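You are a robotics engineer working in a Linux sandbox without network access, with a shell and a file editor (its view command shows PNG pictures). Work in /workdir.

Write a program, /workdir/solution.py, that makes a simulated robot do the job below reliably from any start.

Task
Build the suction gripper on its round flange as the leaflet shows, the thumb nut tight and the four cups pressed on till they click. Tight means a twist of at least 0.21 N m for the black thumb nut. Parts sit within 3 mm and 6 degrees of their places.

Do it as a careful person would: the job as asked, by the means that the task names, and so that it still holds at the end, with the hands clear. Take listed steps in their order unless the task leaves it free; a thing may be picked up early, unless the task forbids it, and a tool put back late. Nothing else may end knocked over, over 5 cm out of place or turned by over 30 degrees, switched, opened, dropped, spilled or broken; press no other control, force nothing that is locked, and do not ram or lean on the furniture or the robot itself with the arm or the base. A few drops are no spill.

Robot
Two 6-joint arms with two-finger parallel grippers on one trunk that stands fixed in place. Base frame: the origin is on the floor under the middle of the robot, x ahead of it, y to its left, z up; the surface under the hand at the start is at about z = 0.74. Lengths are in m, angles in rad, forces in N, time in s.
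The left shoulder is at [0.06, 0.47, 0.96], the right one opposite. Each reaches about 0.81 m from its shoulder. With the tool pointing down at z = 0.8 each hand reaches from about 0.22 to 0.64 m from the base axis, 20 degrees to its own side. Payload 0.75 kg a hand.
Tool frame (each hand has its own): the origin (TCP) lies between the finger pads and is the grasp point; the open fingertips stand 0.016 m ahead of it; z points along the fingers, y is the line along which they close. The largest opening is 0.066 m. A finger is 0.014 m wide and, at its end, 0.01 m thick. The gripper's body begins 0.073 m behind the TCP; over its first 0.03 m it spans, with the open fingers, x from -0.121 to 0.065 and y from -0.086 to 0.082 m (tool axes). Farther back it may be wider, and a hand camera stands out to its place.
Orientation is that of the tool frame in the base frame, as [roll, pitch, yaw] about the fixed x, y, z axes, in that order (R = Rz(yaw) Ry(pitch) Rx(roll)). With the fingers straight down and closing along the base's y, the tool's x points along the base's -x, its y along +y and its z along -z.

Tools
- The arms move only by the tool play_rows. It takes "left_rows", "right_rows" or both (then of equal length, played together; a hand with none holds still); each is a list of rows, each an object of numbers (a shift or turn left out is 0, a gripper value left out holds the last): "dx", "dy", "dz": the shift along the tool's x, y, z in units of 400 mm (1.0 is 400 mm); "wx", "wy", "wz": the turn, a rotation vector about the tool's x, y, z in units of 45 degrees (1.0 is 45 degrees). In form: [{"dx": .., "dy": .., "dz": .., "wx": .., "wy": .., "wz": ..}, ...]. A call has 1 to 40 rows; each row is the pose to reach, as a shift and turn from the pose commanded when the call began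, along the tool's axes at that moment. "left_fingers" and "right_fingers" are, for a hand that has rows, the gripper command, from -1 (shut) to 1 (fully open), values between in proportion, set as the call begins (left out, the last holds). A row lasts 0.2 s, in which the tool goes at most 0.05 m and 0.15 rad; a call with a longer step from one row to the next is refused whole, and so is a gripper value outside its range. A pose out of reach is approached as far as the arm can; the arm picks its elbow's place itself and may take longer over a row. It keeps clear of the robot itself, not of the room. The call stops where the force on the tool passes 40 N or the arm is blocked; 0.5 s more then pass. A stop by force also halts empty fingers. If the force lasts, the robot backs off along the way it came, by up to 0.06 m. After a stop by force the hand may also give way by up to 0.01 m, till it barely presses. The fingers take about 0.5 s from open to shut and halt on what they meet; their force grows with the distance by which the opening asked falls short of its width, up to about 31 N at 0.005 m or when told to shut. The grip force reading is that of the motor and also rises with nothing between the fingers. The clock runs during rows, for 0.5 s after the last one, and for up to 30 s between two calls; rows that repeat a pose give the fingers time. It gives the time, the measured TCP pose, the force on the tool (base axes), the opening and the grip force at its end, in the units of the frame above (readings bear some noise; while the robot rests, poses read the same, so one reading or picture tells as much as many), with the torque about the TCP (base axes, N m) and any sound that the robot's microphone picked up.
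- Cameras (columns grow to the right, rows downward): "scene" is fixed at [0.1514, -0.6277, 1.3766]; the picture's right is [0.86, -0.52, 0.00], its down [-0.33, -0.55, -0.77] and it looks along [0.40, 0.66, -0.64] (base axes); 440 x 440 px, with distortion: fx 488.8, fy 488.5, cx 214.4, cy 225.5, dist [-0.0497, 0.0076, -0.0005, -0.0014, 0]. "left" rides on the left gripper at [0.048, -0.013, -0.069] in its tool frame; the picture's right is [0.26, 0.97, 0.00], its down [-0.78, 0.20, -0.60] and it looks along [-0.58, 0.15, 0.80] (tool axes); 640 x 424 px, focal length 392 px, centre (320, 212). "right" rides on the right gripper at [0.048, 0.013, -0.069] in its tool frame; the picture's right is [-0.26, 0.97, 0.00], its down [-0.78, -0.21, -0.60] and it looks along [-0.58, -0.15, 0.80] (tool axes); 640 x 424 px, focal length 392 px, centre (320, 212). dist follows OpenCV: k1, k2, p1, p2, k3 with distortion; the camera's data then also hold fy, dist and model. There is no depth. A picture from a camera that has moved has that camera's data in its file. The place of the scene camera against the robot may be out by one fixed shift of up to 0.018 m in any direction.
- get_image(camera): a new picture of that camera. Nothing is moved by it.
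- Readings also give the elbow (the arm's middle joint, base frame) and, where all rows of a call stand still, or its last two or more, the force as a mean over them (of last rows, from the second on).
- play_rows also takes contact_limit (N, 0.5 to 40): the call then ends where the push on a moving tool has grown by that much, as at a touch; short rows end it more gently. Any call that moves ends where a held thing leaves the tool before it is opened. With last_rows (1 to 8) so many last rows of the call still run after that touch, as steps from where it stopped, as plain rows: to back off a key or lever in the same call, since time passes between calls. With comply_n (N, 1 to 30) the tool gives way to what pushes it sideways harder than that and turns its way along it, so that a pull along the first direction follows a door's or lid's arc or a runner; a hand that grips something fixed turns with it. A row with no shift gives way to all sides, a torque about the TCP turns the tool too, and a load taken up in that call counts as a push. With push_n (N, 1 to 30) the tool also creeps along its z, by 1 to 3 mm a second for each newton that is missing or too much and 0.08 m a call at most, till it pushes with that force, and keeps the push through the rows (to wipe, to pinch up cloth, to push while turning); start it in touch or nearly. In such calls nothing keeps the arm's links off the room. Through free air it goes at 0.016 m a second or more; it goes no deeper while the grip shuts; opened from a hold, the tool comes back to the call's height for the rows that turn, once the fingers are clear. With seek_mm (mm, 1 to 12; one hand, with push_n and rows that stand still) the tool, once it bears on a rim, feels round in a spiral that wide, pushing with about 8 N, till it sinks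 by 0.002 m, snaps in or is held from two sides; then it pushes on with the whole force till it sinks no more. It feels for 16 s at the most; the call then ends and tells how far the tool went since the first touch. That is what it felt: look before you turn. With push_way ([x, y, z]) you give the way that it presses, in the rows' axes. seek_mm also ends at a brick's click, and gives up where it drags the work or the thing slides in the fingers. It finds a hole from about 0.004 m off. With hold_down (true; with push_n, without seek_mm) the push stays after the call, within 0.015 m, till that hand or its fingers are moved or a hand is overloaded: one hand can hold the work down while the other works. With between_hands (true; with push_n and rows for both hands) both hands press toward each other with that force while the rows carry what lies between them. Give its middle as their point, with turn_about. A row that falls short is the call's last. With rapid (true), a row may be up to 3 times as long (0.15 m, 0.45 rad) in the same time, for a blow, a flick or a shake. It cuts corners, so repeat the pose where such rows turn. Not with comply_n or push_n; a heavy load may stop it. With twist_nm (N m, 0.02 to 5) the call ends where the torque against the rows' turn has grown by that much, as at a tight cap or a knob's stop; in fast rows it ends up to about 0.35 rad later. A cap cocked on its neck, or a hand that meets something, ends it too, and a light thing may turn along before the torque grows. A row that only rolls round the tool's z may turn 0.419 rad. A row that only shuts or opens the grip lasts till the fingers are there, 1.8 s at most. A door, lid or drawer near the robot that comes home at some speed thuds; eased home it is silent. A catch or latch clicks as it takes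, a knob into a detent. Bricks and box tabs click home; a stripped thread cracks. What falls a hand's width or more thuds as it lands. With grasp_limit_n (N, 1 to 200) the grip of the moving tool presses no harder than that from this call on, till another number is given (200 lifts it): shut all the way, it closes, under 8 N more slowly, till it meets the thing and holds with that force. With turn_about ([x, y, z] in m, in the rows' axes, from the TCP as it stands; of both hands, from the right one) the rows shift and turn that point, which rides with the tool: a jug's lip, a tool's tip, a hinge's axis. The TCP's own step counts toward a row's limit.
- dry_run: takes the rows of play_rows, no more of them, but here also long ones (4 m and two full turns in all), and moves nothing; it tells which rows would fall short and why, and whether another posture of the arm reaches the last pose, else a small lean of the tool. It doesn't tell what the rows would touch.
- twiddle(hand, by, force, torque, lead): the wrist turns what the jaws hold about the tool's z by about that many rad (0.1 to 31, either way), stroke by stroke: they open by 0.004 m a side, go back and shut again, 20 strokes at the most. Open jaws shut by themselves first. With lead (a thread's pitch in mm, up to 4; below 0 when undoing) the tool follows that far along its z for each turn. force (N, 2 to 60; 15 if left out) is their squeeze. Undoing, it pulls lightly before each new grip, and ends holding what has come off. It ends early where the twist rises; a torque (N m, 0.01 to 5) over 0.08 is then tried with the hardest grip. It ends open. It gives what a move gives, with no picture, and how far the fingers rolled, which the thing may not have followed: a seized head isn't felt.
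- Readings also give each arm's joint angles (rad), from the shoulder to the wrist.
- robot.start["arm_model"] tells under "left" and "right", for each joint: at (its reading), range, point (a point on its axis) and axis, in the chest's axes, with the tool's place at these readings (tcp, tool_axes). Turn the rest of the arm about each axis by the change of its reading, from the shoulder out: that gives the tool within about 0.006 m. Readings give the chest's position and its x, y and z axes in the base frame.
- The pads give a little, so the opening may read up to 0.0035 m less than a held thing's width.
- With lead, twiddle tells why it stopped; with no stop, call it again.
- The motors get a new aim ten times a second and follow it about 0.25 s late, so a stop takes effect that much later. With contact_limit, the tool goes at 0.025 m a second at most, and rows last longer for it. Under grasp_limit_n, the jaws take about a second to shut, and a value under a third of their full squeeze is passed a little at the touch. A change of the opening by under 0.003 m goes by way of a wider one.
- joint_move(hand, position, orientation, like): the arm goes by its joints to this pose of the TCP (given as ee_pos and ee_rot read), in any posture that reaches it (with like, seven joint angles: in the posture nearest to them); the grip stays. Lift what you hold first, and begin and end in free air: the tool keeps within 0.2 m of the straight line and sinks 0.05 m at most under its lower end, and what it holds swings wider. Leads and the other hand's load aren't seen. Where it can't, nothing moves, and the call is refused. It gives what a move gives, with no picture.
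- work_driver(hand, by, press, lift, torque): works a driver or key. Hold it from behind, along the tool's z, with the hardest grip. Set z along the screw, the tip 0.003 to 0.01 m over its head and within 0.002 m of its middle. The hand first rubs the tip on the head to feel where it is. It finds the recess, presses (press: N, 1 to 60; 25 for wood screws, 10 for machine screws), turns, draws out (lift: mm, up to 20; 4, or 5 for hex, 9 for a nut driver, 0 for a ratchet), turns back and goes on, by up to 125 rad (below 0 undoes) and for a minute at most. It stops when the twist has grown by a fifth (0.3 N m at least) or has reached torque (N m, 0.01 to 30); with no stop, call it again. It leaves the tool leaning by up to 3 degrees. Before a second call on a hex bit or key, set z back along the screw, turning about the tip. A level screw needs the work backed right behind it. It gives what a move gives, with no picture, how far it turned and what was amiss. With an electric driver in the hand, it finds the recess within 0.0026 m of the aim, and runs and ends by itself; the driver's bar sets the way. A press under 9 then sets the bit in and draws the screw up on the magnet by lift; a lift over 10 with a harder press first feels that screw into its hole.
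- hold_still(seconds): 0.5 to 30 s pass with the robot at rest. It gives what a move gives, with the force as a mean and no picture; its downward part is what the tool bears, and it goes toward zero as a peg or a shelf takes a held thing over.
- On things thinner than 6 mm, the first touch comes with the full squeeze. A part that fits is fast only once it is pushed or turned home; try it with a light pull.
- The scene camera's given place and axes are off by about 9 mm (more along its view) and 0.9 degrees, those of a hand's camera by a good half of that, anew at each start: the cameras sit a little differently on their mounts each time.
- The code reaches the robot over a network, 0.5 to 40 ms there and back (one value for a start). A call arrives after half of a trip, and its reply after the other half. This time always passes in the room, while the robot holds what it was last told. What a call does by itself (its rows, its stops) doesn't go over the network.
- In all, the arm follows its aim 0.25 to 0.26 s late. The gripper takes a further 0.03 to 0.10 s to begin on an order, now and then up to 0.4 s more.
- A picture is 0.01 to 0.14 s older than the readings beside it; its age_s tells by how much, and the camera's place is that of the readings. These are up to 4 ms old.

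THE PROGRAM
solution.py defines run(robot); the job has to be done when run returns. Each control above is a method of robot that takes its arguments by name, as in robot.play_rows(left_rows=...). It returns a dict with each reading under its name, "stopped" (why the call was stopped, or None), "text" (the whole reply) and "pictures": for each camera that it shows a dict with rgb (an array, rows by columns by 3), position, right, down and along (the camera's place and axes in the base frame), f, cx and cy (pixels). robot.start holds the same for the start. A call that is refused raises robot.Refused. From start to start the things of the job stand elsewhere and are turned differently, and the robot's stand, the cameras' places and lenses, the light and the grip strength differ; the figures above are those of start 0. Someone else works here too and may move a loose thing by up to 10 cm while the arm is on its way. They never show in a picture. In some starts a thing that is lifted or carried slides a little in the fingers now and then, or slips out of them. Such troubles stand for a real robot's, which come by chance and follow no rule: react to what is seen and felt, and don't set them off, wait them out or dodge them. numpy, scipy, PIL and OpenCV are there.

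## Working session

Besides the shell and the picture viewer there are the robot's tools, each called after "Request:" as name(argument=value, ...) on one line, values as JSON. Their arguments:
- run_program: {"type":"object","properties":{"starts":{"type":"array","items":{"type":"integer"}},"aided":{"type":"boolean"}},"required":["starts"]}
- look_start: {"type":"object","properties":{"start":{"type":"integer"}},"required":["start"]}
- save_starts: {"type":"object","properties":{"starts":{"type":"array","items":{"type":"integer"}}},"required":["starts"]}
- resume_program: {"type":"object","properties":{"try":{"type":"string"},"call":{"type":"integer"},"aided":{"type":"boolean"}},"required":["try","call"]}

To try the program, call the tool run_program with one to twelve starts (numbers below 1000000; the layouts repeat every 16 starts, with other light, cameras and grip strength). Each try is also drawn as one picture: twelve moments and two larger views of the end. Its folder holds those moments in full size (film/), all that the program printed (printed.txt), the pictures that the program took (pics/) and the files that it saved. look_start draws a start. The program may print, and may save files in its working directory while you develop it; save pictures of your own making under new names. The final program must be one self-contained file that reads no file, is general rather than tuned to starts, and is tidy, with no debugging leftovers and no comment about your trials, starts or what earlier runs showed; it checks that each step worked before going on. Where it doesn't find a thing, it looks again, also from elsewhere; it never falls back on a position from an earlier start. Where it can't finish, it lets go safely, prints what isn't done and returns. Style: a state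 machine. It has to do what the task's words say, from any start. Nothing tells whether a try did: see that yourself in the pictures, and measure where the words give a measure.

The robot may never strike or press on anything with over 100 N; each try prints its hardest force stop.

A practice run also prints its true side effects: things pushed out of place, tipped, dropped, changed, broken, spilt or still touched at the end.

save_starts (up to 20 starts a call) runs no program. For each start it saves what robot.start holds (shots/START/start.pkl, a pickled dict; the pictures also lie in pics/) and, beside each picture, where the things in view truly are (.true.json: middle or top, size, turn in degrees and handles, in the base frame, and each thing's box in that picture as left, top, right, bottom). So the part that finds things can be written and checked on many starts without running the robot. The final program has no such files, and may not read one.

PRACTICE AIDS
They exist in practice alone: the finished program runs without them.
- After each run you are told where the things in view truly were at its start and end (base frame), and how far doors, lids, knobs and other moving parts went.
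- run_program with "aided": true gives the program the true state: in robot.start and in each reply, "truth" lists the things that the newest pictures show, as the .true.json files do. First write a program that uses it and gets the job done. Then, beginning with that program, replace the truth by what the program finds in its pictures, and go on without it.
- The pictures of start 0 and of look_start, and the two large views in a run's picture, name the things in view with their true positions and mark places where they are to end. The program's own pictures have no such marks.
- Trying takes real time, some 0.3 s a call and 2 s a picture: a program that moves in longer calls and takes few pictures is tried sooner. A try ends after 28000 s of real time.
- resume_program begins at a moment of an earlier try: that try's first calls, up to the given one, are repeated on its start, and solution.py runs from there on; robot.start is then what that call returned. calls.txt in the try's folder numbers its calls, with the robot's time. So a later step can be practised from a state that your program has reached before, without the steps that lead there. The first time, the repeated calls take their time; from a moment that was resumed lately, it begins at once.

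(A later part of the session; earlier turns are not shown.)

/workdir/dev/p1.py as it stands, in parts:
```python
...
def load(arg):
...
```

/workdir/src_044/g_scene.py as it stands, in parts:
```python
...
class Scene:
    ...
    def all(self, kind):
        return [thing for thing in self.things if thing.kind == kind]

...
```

```bash
cd /workdir; ls runs/044_start176 runs/044_start176/film; ls runs/044_start176/pics | head -5; ls runs/044_start176/pics | wc -l; cat runs/044_start176/printed.txt; tail -5 runs/044_start176/calls.txt; f=$(ls runs/044_start176/pics/*.json | tail -1); cat $f | head -c 800
```

```text
runs/044_start176:
calls.txt
film
film.png
pics
printed.txt
solution.py

runs/044_start176/film:
00_0s.png
01_43s.png
02_72s.png
03_140s.png
04_203s.png
05_292s.png
06_370s.png
07_524s.png
08_720s.png
09_937s.png
10_1046s.png
11_1177s.png
000_left.json
000_left.png
000_right.json
000_right.png
000_scene.json
288
The suction gripper is built.
715 1166.0 s play_rows
716 1166.0 s get_image
717 1169.8 s play_rows
718 1169.9 s get_image
719 1177.0 s play_rows
{"position": [0.3927, 0.0523, 0.9753], "right": [-0.6958, 0.7182, -0.0067], "down": [0.5996, 0.5859, 0.5451], "along": [0.3954, 0.3754, -0.8383], "f": 392.3, "cx": 320.0, "cy": 212.0, "age_s": 0.017}
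```

View /workdir/runs/044_start176/film.png

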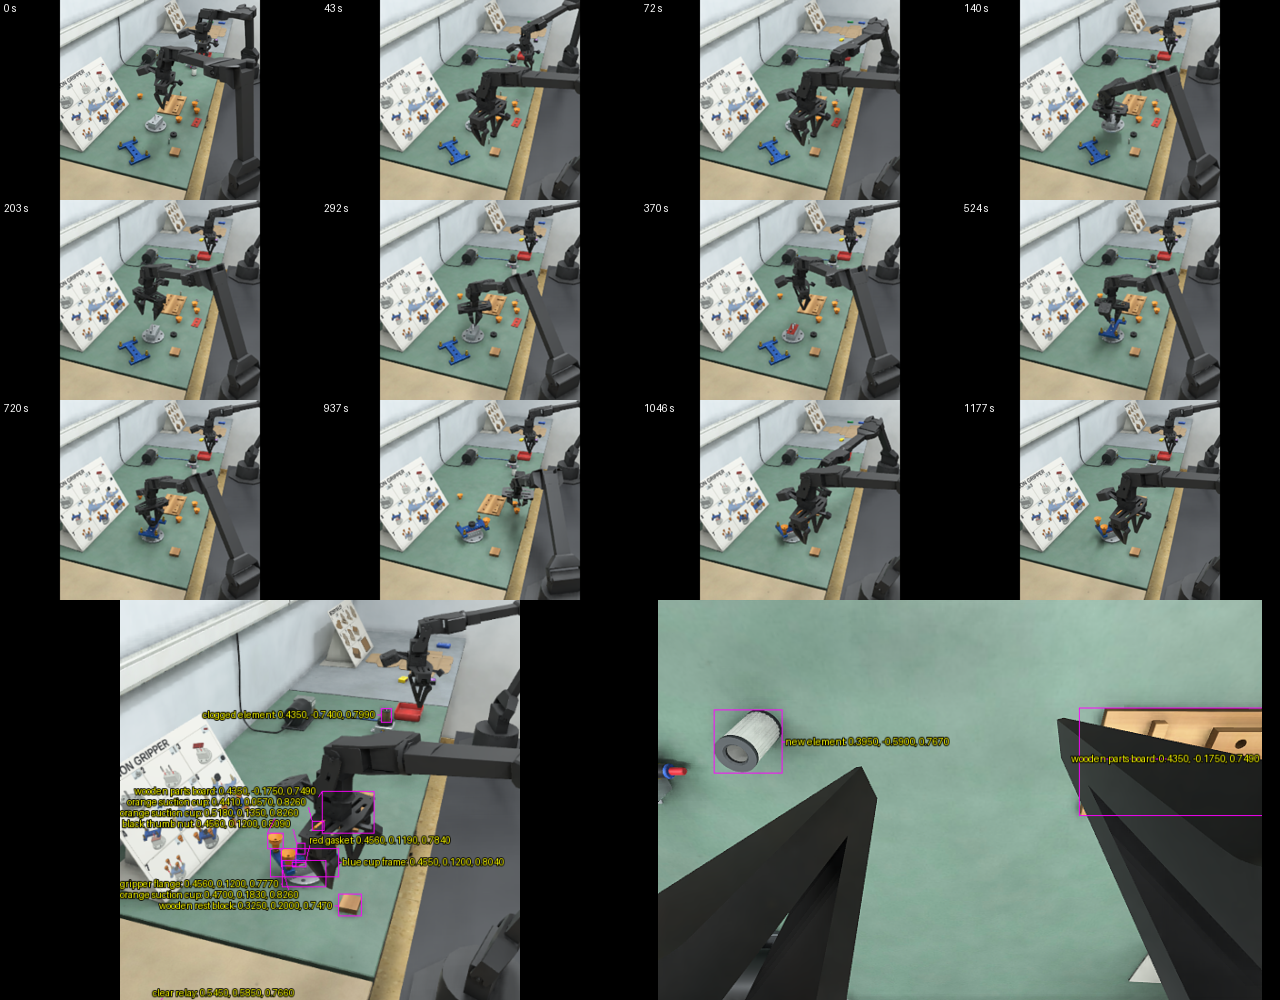

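```bash
cd /workdir; cat > dev/last.py <<'E'
import glob,cv2,numpy as np,sys
ims=[]
for n in sys.argv[1:]:
    fs=sorted(glob.glob(f'/workdir/runs/044_start{n}/pics/*_left.png')+glob.glob(f'/workdir/runs/044_start{n}/pics/*_right.png'),key=lambda f:int(f.split('/')[-1].split('_')[0]))
    row=[]
    for f in fs[-3:]:
        im=cv2.imread(f)[:300,140:500].copy(); cv2.putText(im,n+' '+f.split('/')[-1],(4,16),0,.5,(0,255,255),1); row.append(cv2.resize(im,None,fx=1.3,fy=1.3,interpolation=cv2.INTER_CUBIC))
    ims.append(np.hstack(row))
cv2.imwrite('/workdir/pics/last.png',np.vstack(ims))
E
python3 dev/last.py 176 179 180
```

```text
(no output)
```

View /workdir/pics/last.png

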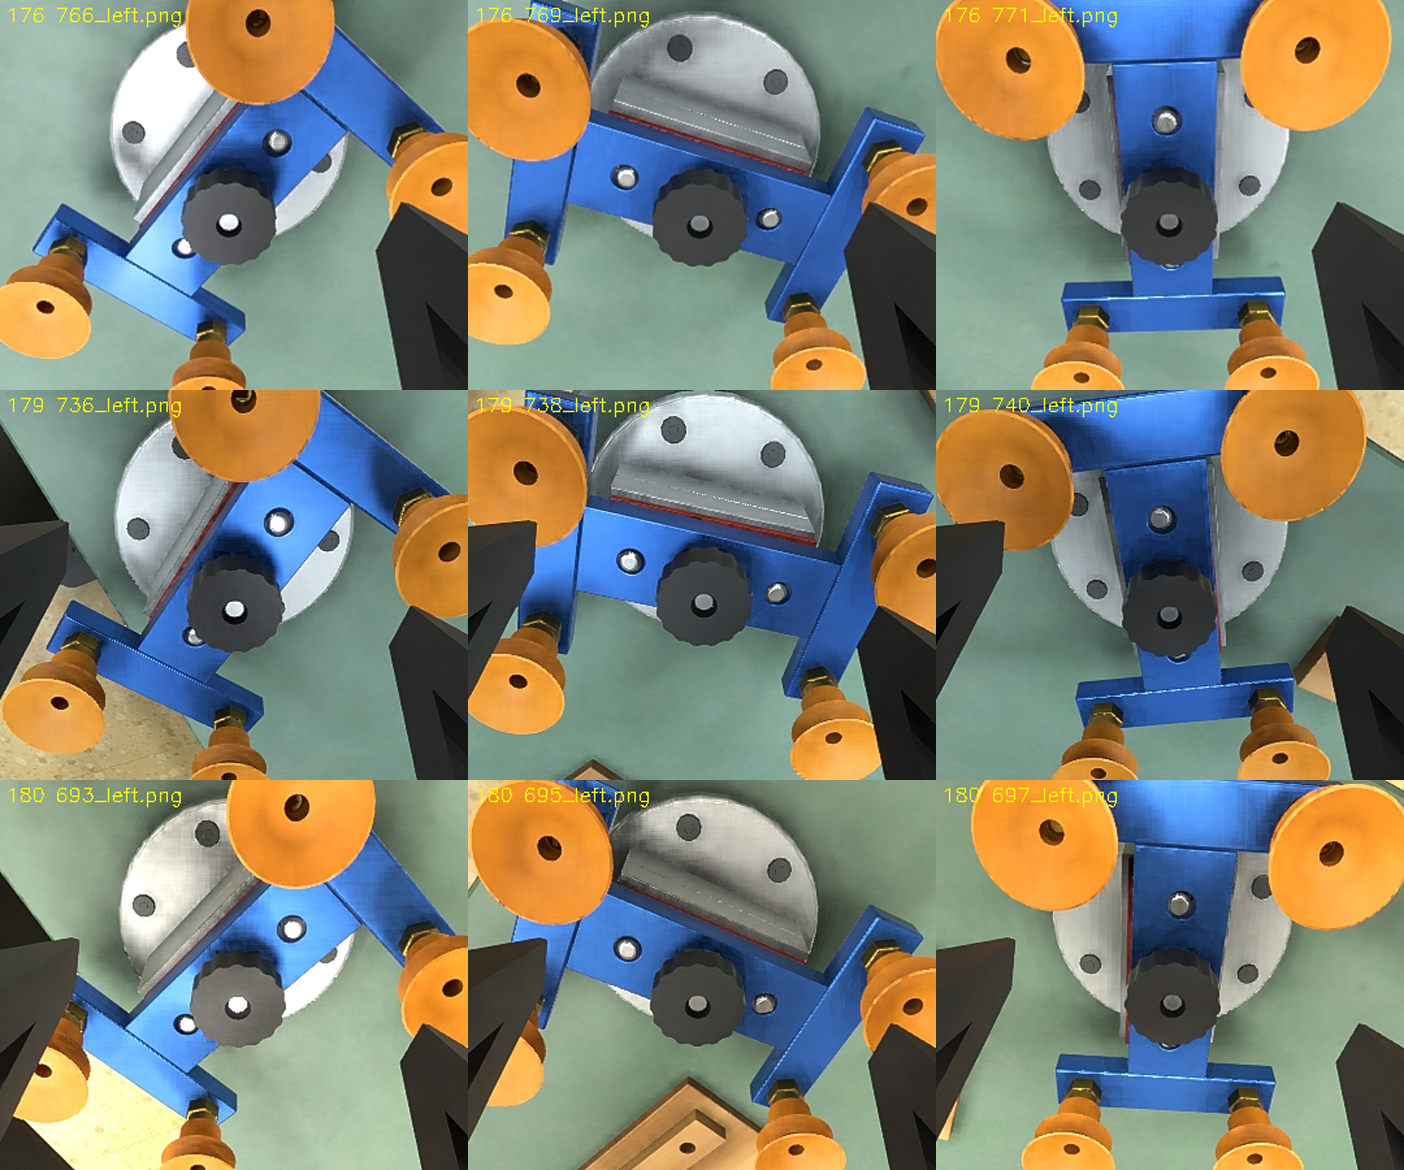

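```bash
cd /workdir; cat > dev/finds.py <<'E'
import glob,json,numpy as np,cv2
rows=[]
for n in range(169,181):
    fs=sorted(glob.glob(f'/workdir/runs/044_start{n}/pics/*_left.json')+glob.glob(f'/workdir/runs/044_start{n}/pics/*_right.json'),key=lambda f:int(f.split('/')[-1].split('_')[0]))
    P=[]
    for f in fs:
        j=json.load(open(f)); p=np.array(j['position']); d=np.array(j['along'])-.2*np.array(j['down']); t=(.74-p[2])/d[2]; P.append((p+t*d,t,np.array(j['right'])))
    k=16; out=[]
    while k<len(P)-2:
        T=P[k:k+3]; ang=[np.degrees(np.arccos(np.clip(a[2]@b[2],-1,1))) for a,b in zip(T,T[1:])]
        if all(50<a<90 for a in ang):
            kind='find' if np.median([t for _,t,_ in T])>.258 else 'check'
            out.append((kind,int(fs[k].split('/')[-1].split('_')[0]),round(float(np.median([t for _,t,_ in T])),3),np.median([p for p,_,_ in T],0)[:2].round(2).tolist(),k)); k+=3
        else: k+=1
    last=out[-1][3]
    print(n,len(out),'triples;',[(o[1],o[2],o[3]) for o in out if o[0]=='find'], 'checks d',sorted(set(round(o[2],2) for o in out if o[0]=='check')))
    for o in out:
        if o[0]=='find':
            k=o[4]; r=[]
            for f in fs[k-3:k+2]:
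                im=cv2.resize(cv2.imread(f[:-4]+'png'),None,fx=.45,fy=.45,interpolation=cv2.INTER_AREA); cv2.putText(im,f'{n} '+f.split('/')[-1][:-5],(4,14),0,.45,(0,255,255),1); r.append(im)
            rows.append(np.hstack(r))
for i in range(0,len(rows),7): cv2.imwrite(f'/workdir/pics/finds{i//7}.png',np.vstack(rows[i:i+7]))
print(len(rows))
E
python3 dev/finds.py
```

```text
169 12 triples; [] checks d [0.23, 0.24]
170 13 triples; [(61, 0.299, [0.26, -0.06])] checks d [0.24]
171 15 triples; [(203, 0.26, [0.28, 0.2]), (241, 0.26, [0.29, 0.2]), (263, 0.26, [0.3, 0.23])] checks d [0.23, 0.24]
172 12 triples; [] checks d [0.23, 0.24]
173 12 triples; [] checks d [0.23, 0.24]
174 14 triples; [(514, 0.258, [0.5, 0.09]), (543, 0.272, [0.45, 0.21])] checks d [0.23, 0.26]
175 12 triples; [] checks d [0.23, 0.24]
176 13 triples; [(270, 0.278, [0.49, 0.23])] checks d [0.25, 0.26]
177 12 triples; [(574, 0.267, [0.37, 0.18])] checks d [0.24, 0.25]
178 12 triples; [(506, 0.26, [0.39, 0.1])] checks d [0.24, 0.25]
179 14 triples; [(219, 0.265, [0.33, 0.13]), (240, 0.266, [0.34, 0.13])] checks d [0.24, 0.25]
180 13 triples; [] checks d [0.24, 0.25]
11
```

```bash
cd /workdir; python3 - <<'E'
import tokenize,ast
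src=open('solution.py').read()
for t in tokenize.generate_tokens(open('solution.py').readline):
    if t.type==tokenize.COMMENT and '-----' not in t.string: print(t.start[0],t.string)
E
grep -n -i -E "trial|start [0-9]|earlier|run [0-9]|debug|todo" solution.py
```

```text
22 # fingers straight down, camera towards -x
186 # an edge at the bottom of a funnel in its top
189 # the turn after which it looks the same; 0 if it is round
192 # all edges of its pieces, also those that are too faint for a fit
198 # the part of that which is of one colour
247 # the pins stand this far to either side of the stud
297 # the height of the coloured patch
298 # and its size
299 # the angles (degrees) by which one may lie tipped, besides upright
300 # the support beyond which no other pose need be tried
301 # what an edge counts that lacks the colour
302 # by how much the support of a tipped one is marked down
328 # the parts mounted on it
357 # One finger in the tool frame, with y counted from its pad: its corners and its sharpest edges.
358 # the middle between the fingertips
376 # the chart is a picture of the table from above, with columns along x and rows along y
379 # the colour of the mat against a grey that is as light
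407 # 0 where the edges of known things are to be left out of a search
408 # what the camera's pose differs by from the arm's model
409 # what the camera reads for a grey as light as the mat
450 # overexposed
651 # Spread of an arm's errors: base shift, base tilt, joint zeros, camera shift, camera turn.
654 # How far each joint's aim has to lead it when it turns back, stands and turns on; and the misses not worth a move.
657 # N mm a rad
659 # N m
660 # words of a reply whose rows were not played as they were given
661 # upward forces: one that is hardly the joints' friction, and one that surely isn't
671 # what is known of them before any part is seen
674 # the joint angles last commanded, as far as they are known
675 # the weight in the hand, if it is worth mentioning
676 # whether a click was heard while this arm was at work
681 # calibration
711 # a wrist that is bent up straightens as the hand rises
718 # readings
744 # motion
814 # it tells that the commanded pose is not quite where it was thought to be
918 # how far a fit may move a thing that stands on its level
922 # in the tool's axes
923 # for a cup, which the fingers hold by its thin lip
926 # the support that a thing needs to count as found
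927 # and to count as seen again where it was
928 # and as being in its seat, where the seat's own edges can pass for some of its
929 # numbers of edge points: too few to tell anything by, and too few to tell for sure
930 # heights at which a thing can be by the flange or on it
931 # of the robot's stand
1044 # the cells of the chart where parts can be
1045 # of what stands around the work place
1046 # spots where a thing didn't show from close by
1108 # calibration
1191 # finding
1447 # how much farther off than before a grasp the hand looks before a shove
1448 # the leverage up to which a shoulder can raise the flange
1450 # costs: of an errand that needs no second thought, and of one that is a last resort
1465 # the thing's pose in the tool frame
1466 # the point of it that is between the pads
1468 # what speaks against it
1469 # whether the thing can be mounted in this grasp
1470 # by how much the fingers may stop short
1510 # the nut is on the axis that the hand rolls about
1511 # how far a thing is tilted to be laid down
1514 # from which a nut drops upright
1536 # one of the spins is to have a level y
1597 # how far above its seat the part meets the hole, stud or barb
1598 # how near to its seat it has to be brought before it is let go
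1599 # and how near it has to lie afterwards
1601 # whether the part is done with: seated, clicked on or tightened
1621 # the rotations that the thing may be given there
1622 # and its pose as planned
1623 # by which it is dragged or shoved
1644 # poses of the hand that were of no avail
1654 # stances
1692 # the stud doesn't fit between fingers that hold a pin
1735 # errands
1930 # ways
1979 # Where the left hand looks from (x, y, z, lean and roll in degrees); the right one mirrors it.
1985 # of a thing in the fingers
1986 # of a cup
1987 # for the parts of one kind, beyond the three that each may need
1989 # by which a part is lowered into its seat
1990 # how far the hand rolls with the nut in one grip
1991 # twists in N m as they are read, which is some 0.04 more than reaches the nut
2004 # where the held thing is to go
2005 # its pose in the tool frame, as last measured
2006 # and as the fingers shut on it
2008 # to put it in its seat
2009 # how many were begun for each kind of part
2010 # how often each thing was put elsewhere on the table
2011 # that the nut was given once it was down
2012 # the thing that was last missed, as it then stood
2013 # how far the search for it has got
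2014 # how often a search was begun anew for each kind of part
2052 # moving and looking
2162 # states: finding things and planning
2251 # states: taking a thing
2364 # states: putting it down
2400 # states: mounting it
2477 # on the thread, where a pull would lift the flange
2549 # states: the nut
2603 # states: the end
888:        commonest = max(hues[::50], key=lambda trial: (norm(hues - trial, axis=1) < 0.06).sum())
1409:                trials = [(xy, (0, 15, 90) + looks.tips) for xy in near]
1410:                trials += [(xy, (0, 90) if kind == "pin" else (0, 15)) for xy in spots[(under < 2) & (over > 0), :2]]
1412:                trials = [(xy, (0, 180)) for xy in near]
1415:            found += [self.try_at(kind, xy, views, tips, perch=perch) for xy, tips in trials]
```

View /workdir/pics/finds0.png

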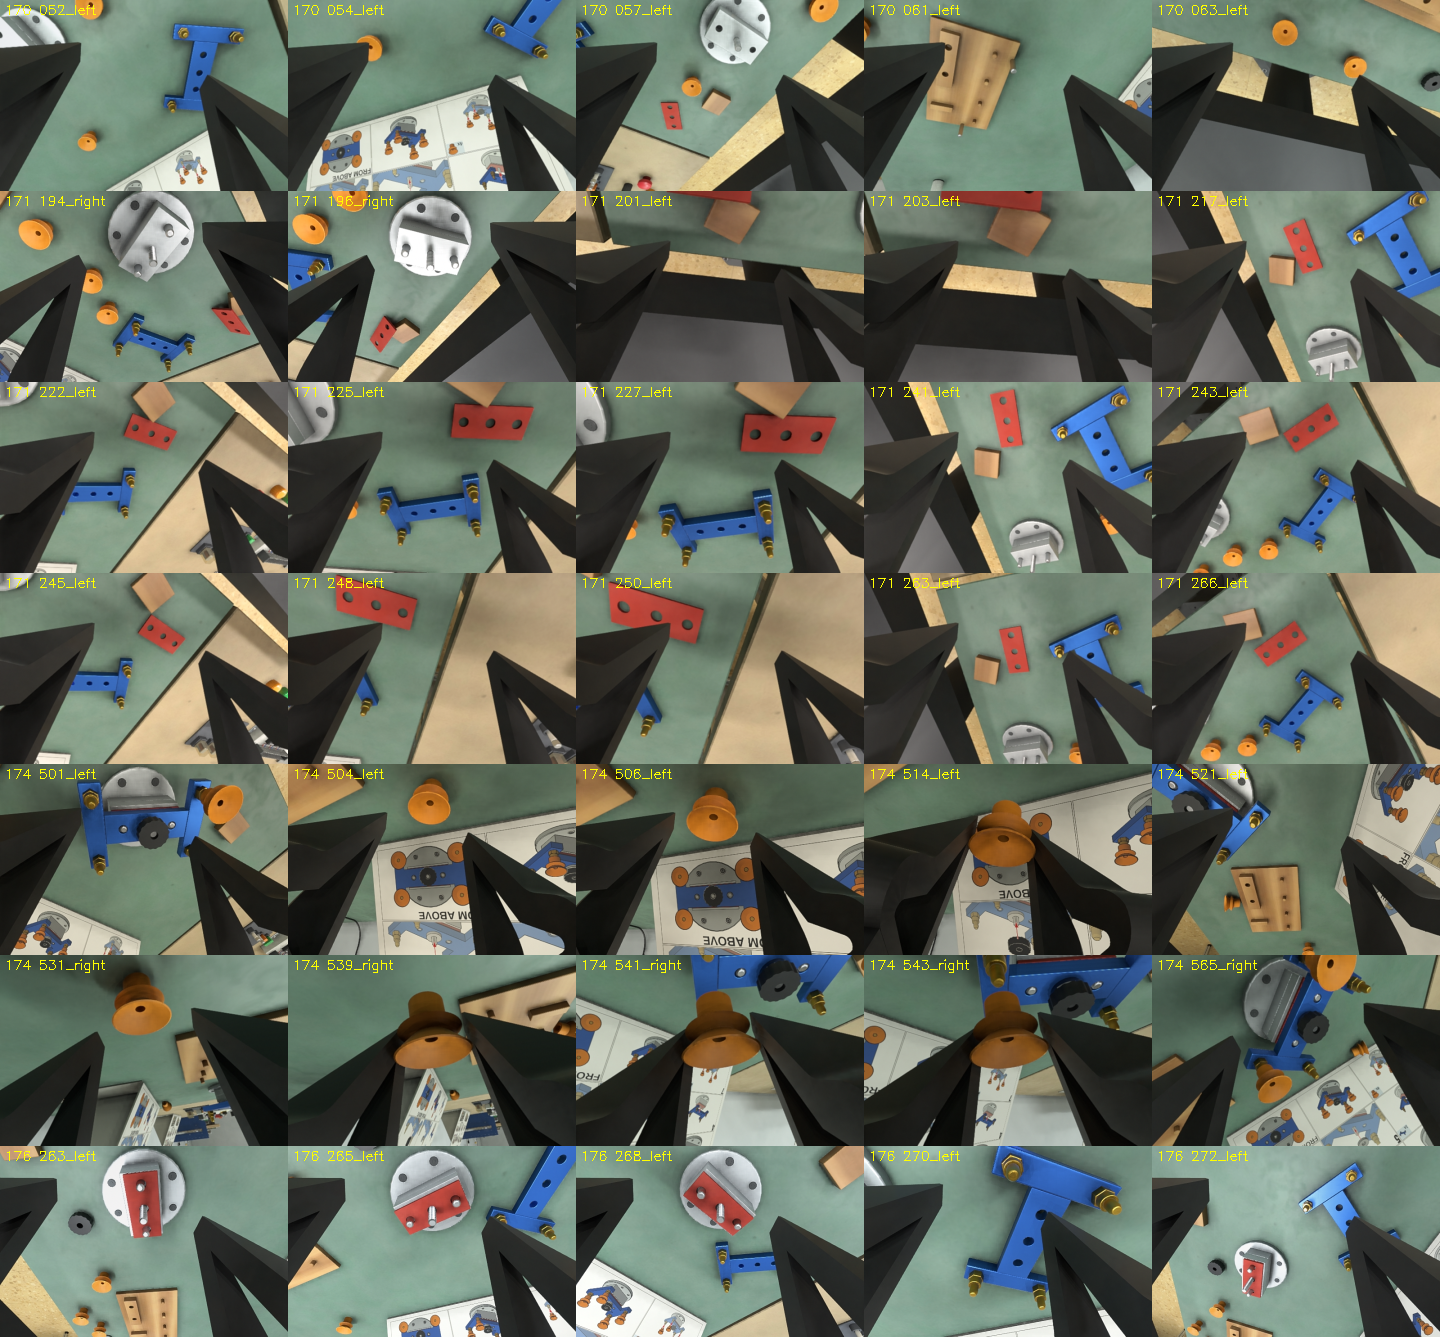

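View /workdir/pics/finds1.png

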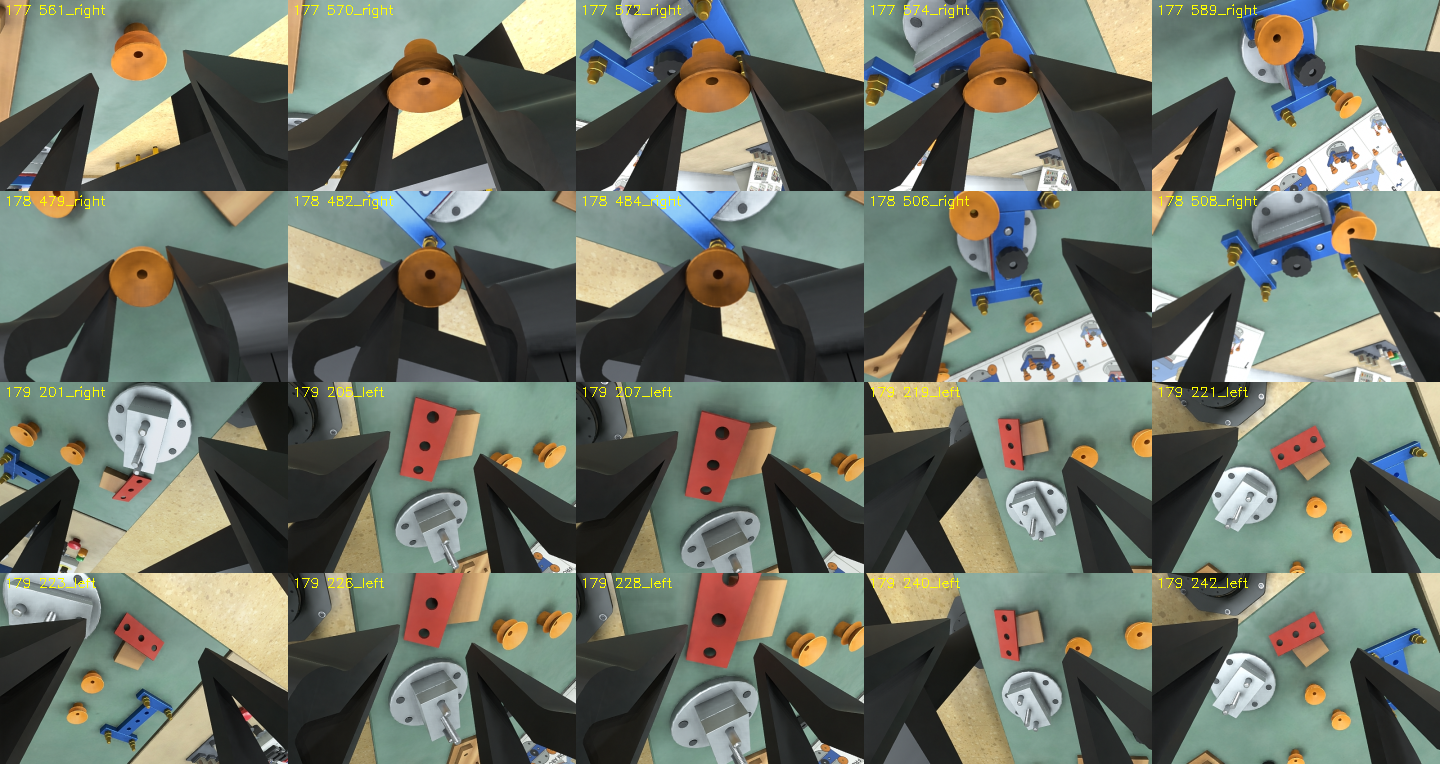

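```bash
cd /workdir; cat > dev/seq.py <<'E'
import glob,json,numpy as np,cv2,sys
def pics(n): return sorted(glob.glob(f'/workdir/runs/044_start{n}/pics/*_left.png')+glob.glob(f'/workdir/runs/044_start{n}/pics/*_right.png'),key=lambda f:int(f.split('/')[-1].split('_')[0]))
def sheet(n,fs,out,cols,sc):
    r=[]
    for f in fs:
        im=cv2.resize(cv2.imread(f),None,fx=sc,fy=sc,interpolation=cv2.INTER_AREA); cv2.putText(im,f.split('/')[-1][:-4],(2,11),0,.36,(0,255,255),1); r.append(im)
    while len(r)%cols: r.append(0*r[0])
    cv2.imwrite(out,np.vstack([np.hstack(r[i:i+cols]) for i in range(0,len(r),cols)]))
num=lambda f:int(f.split('/')[-1].split('_')[0])
sheet(174,[f for f in pics(174) if 504<=num(f)<=531],'/workdir/pics/s174.png',3,.6)
sheet(180,pics(180)[16:],'/workdir/pics/s180.png',12,.2)
for n in range(169,181): print(n,len(pics(n)))
E
python3 dev/seq.py
```

```text
169 154
170 143
171 139
172 124
173 159
174 129
175 143
176 143
177 134
178 119
179 133
180 132
```

View /workdir/pics/s174.png

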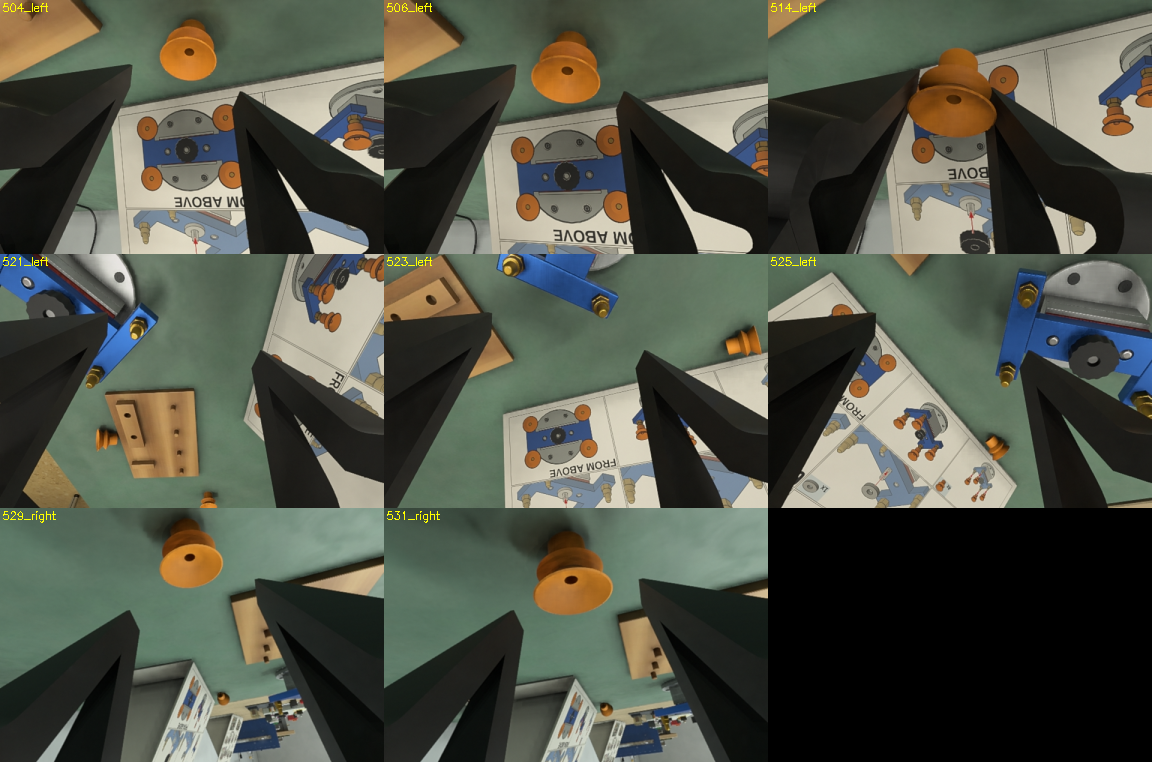

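View /workdir/pics/s180.png

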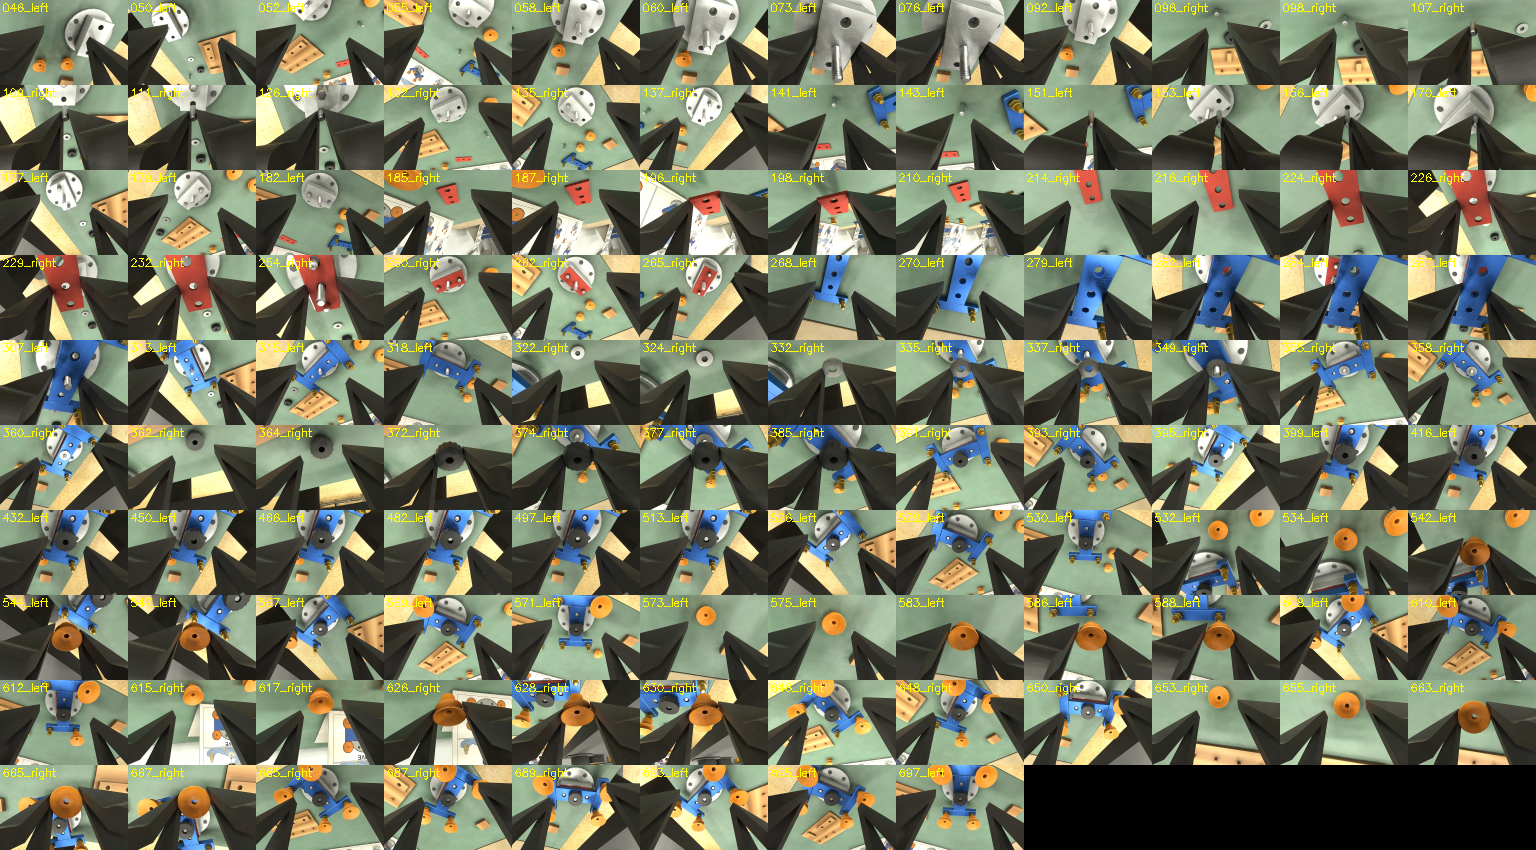

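```bash
cd /workdir; cmp solution.py runs/044_start180/solution.py && echo "solution.py is the file that was run"; cat runs/044_start*/printed.txt | sort | uniq -c
```

```text
solution.py is the file that was run
     12 The suction gripper is built.
```

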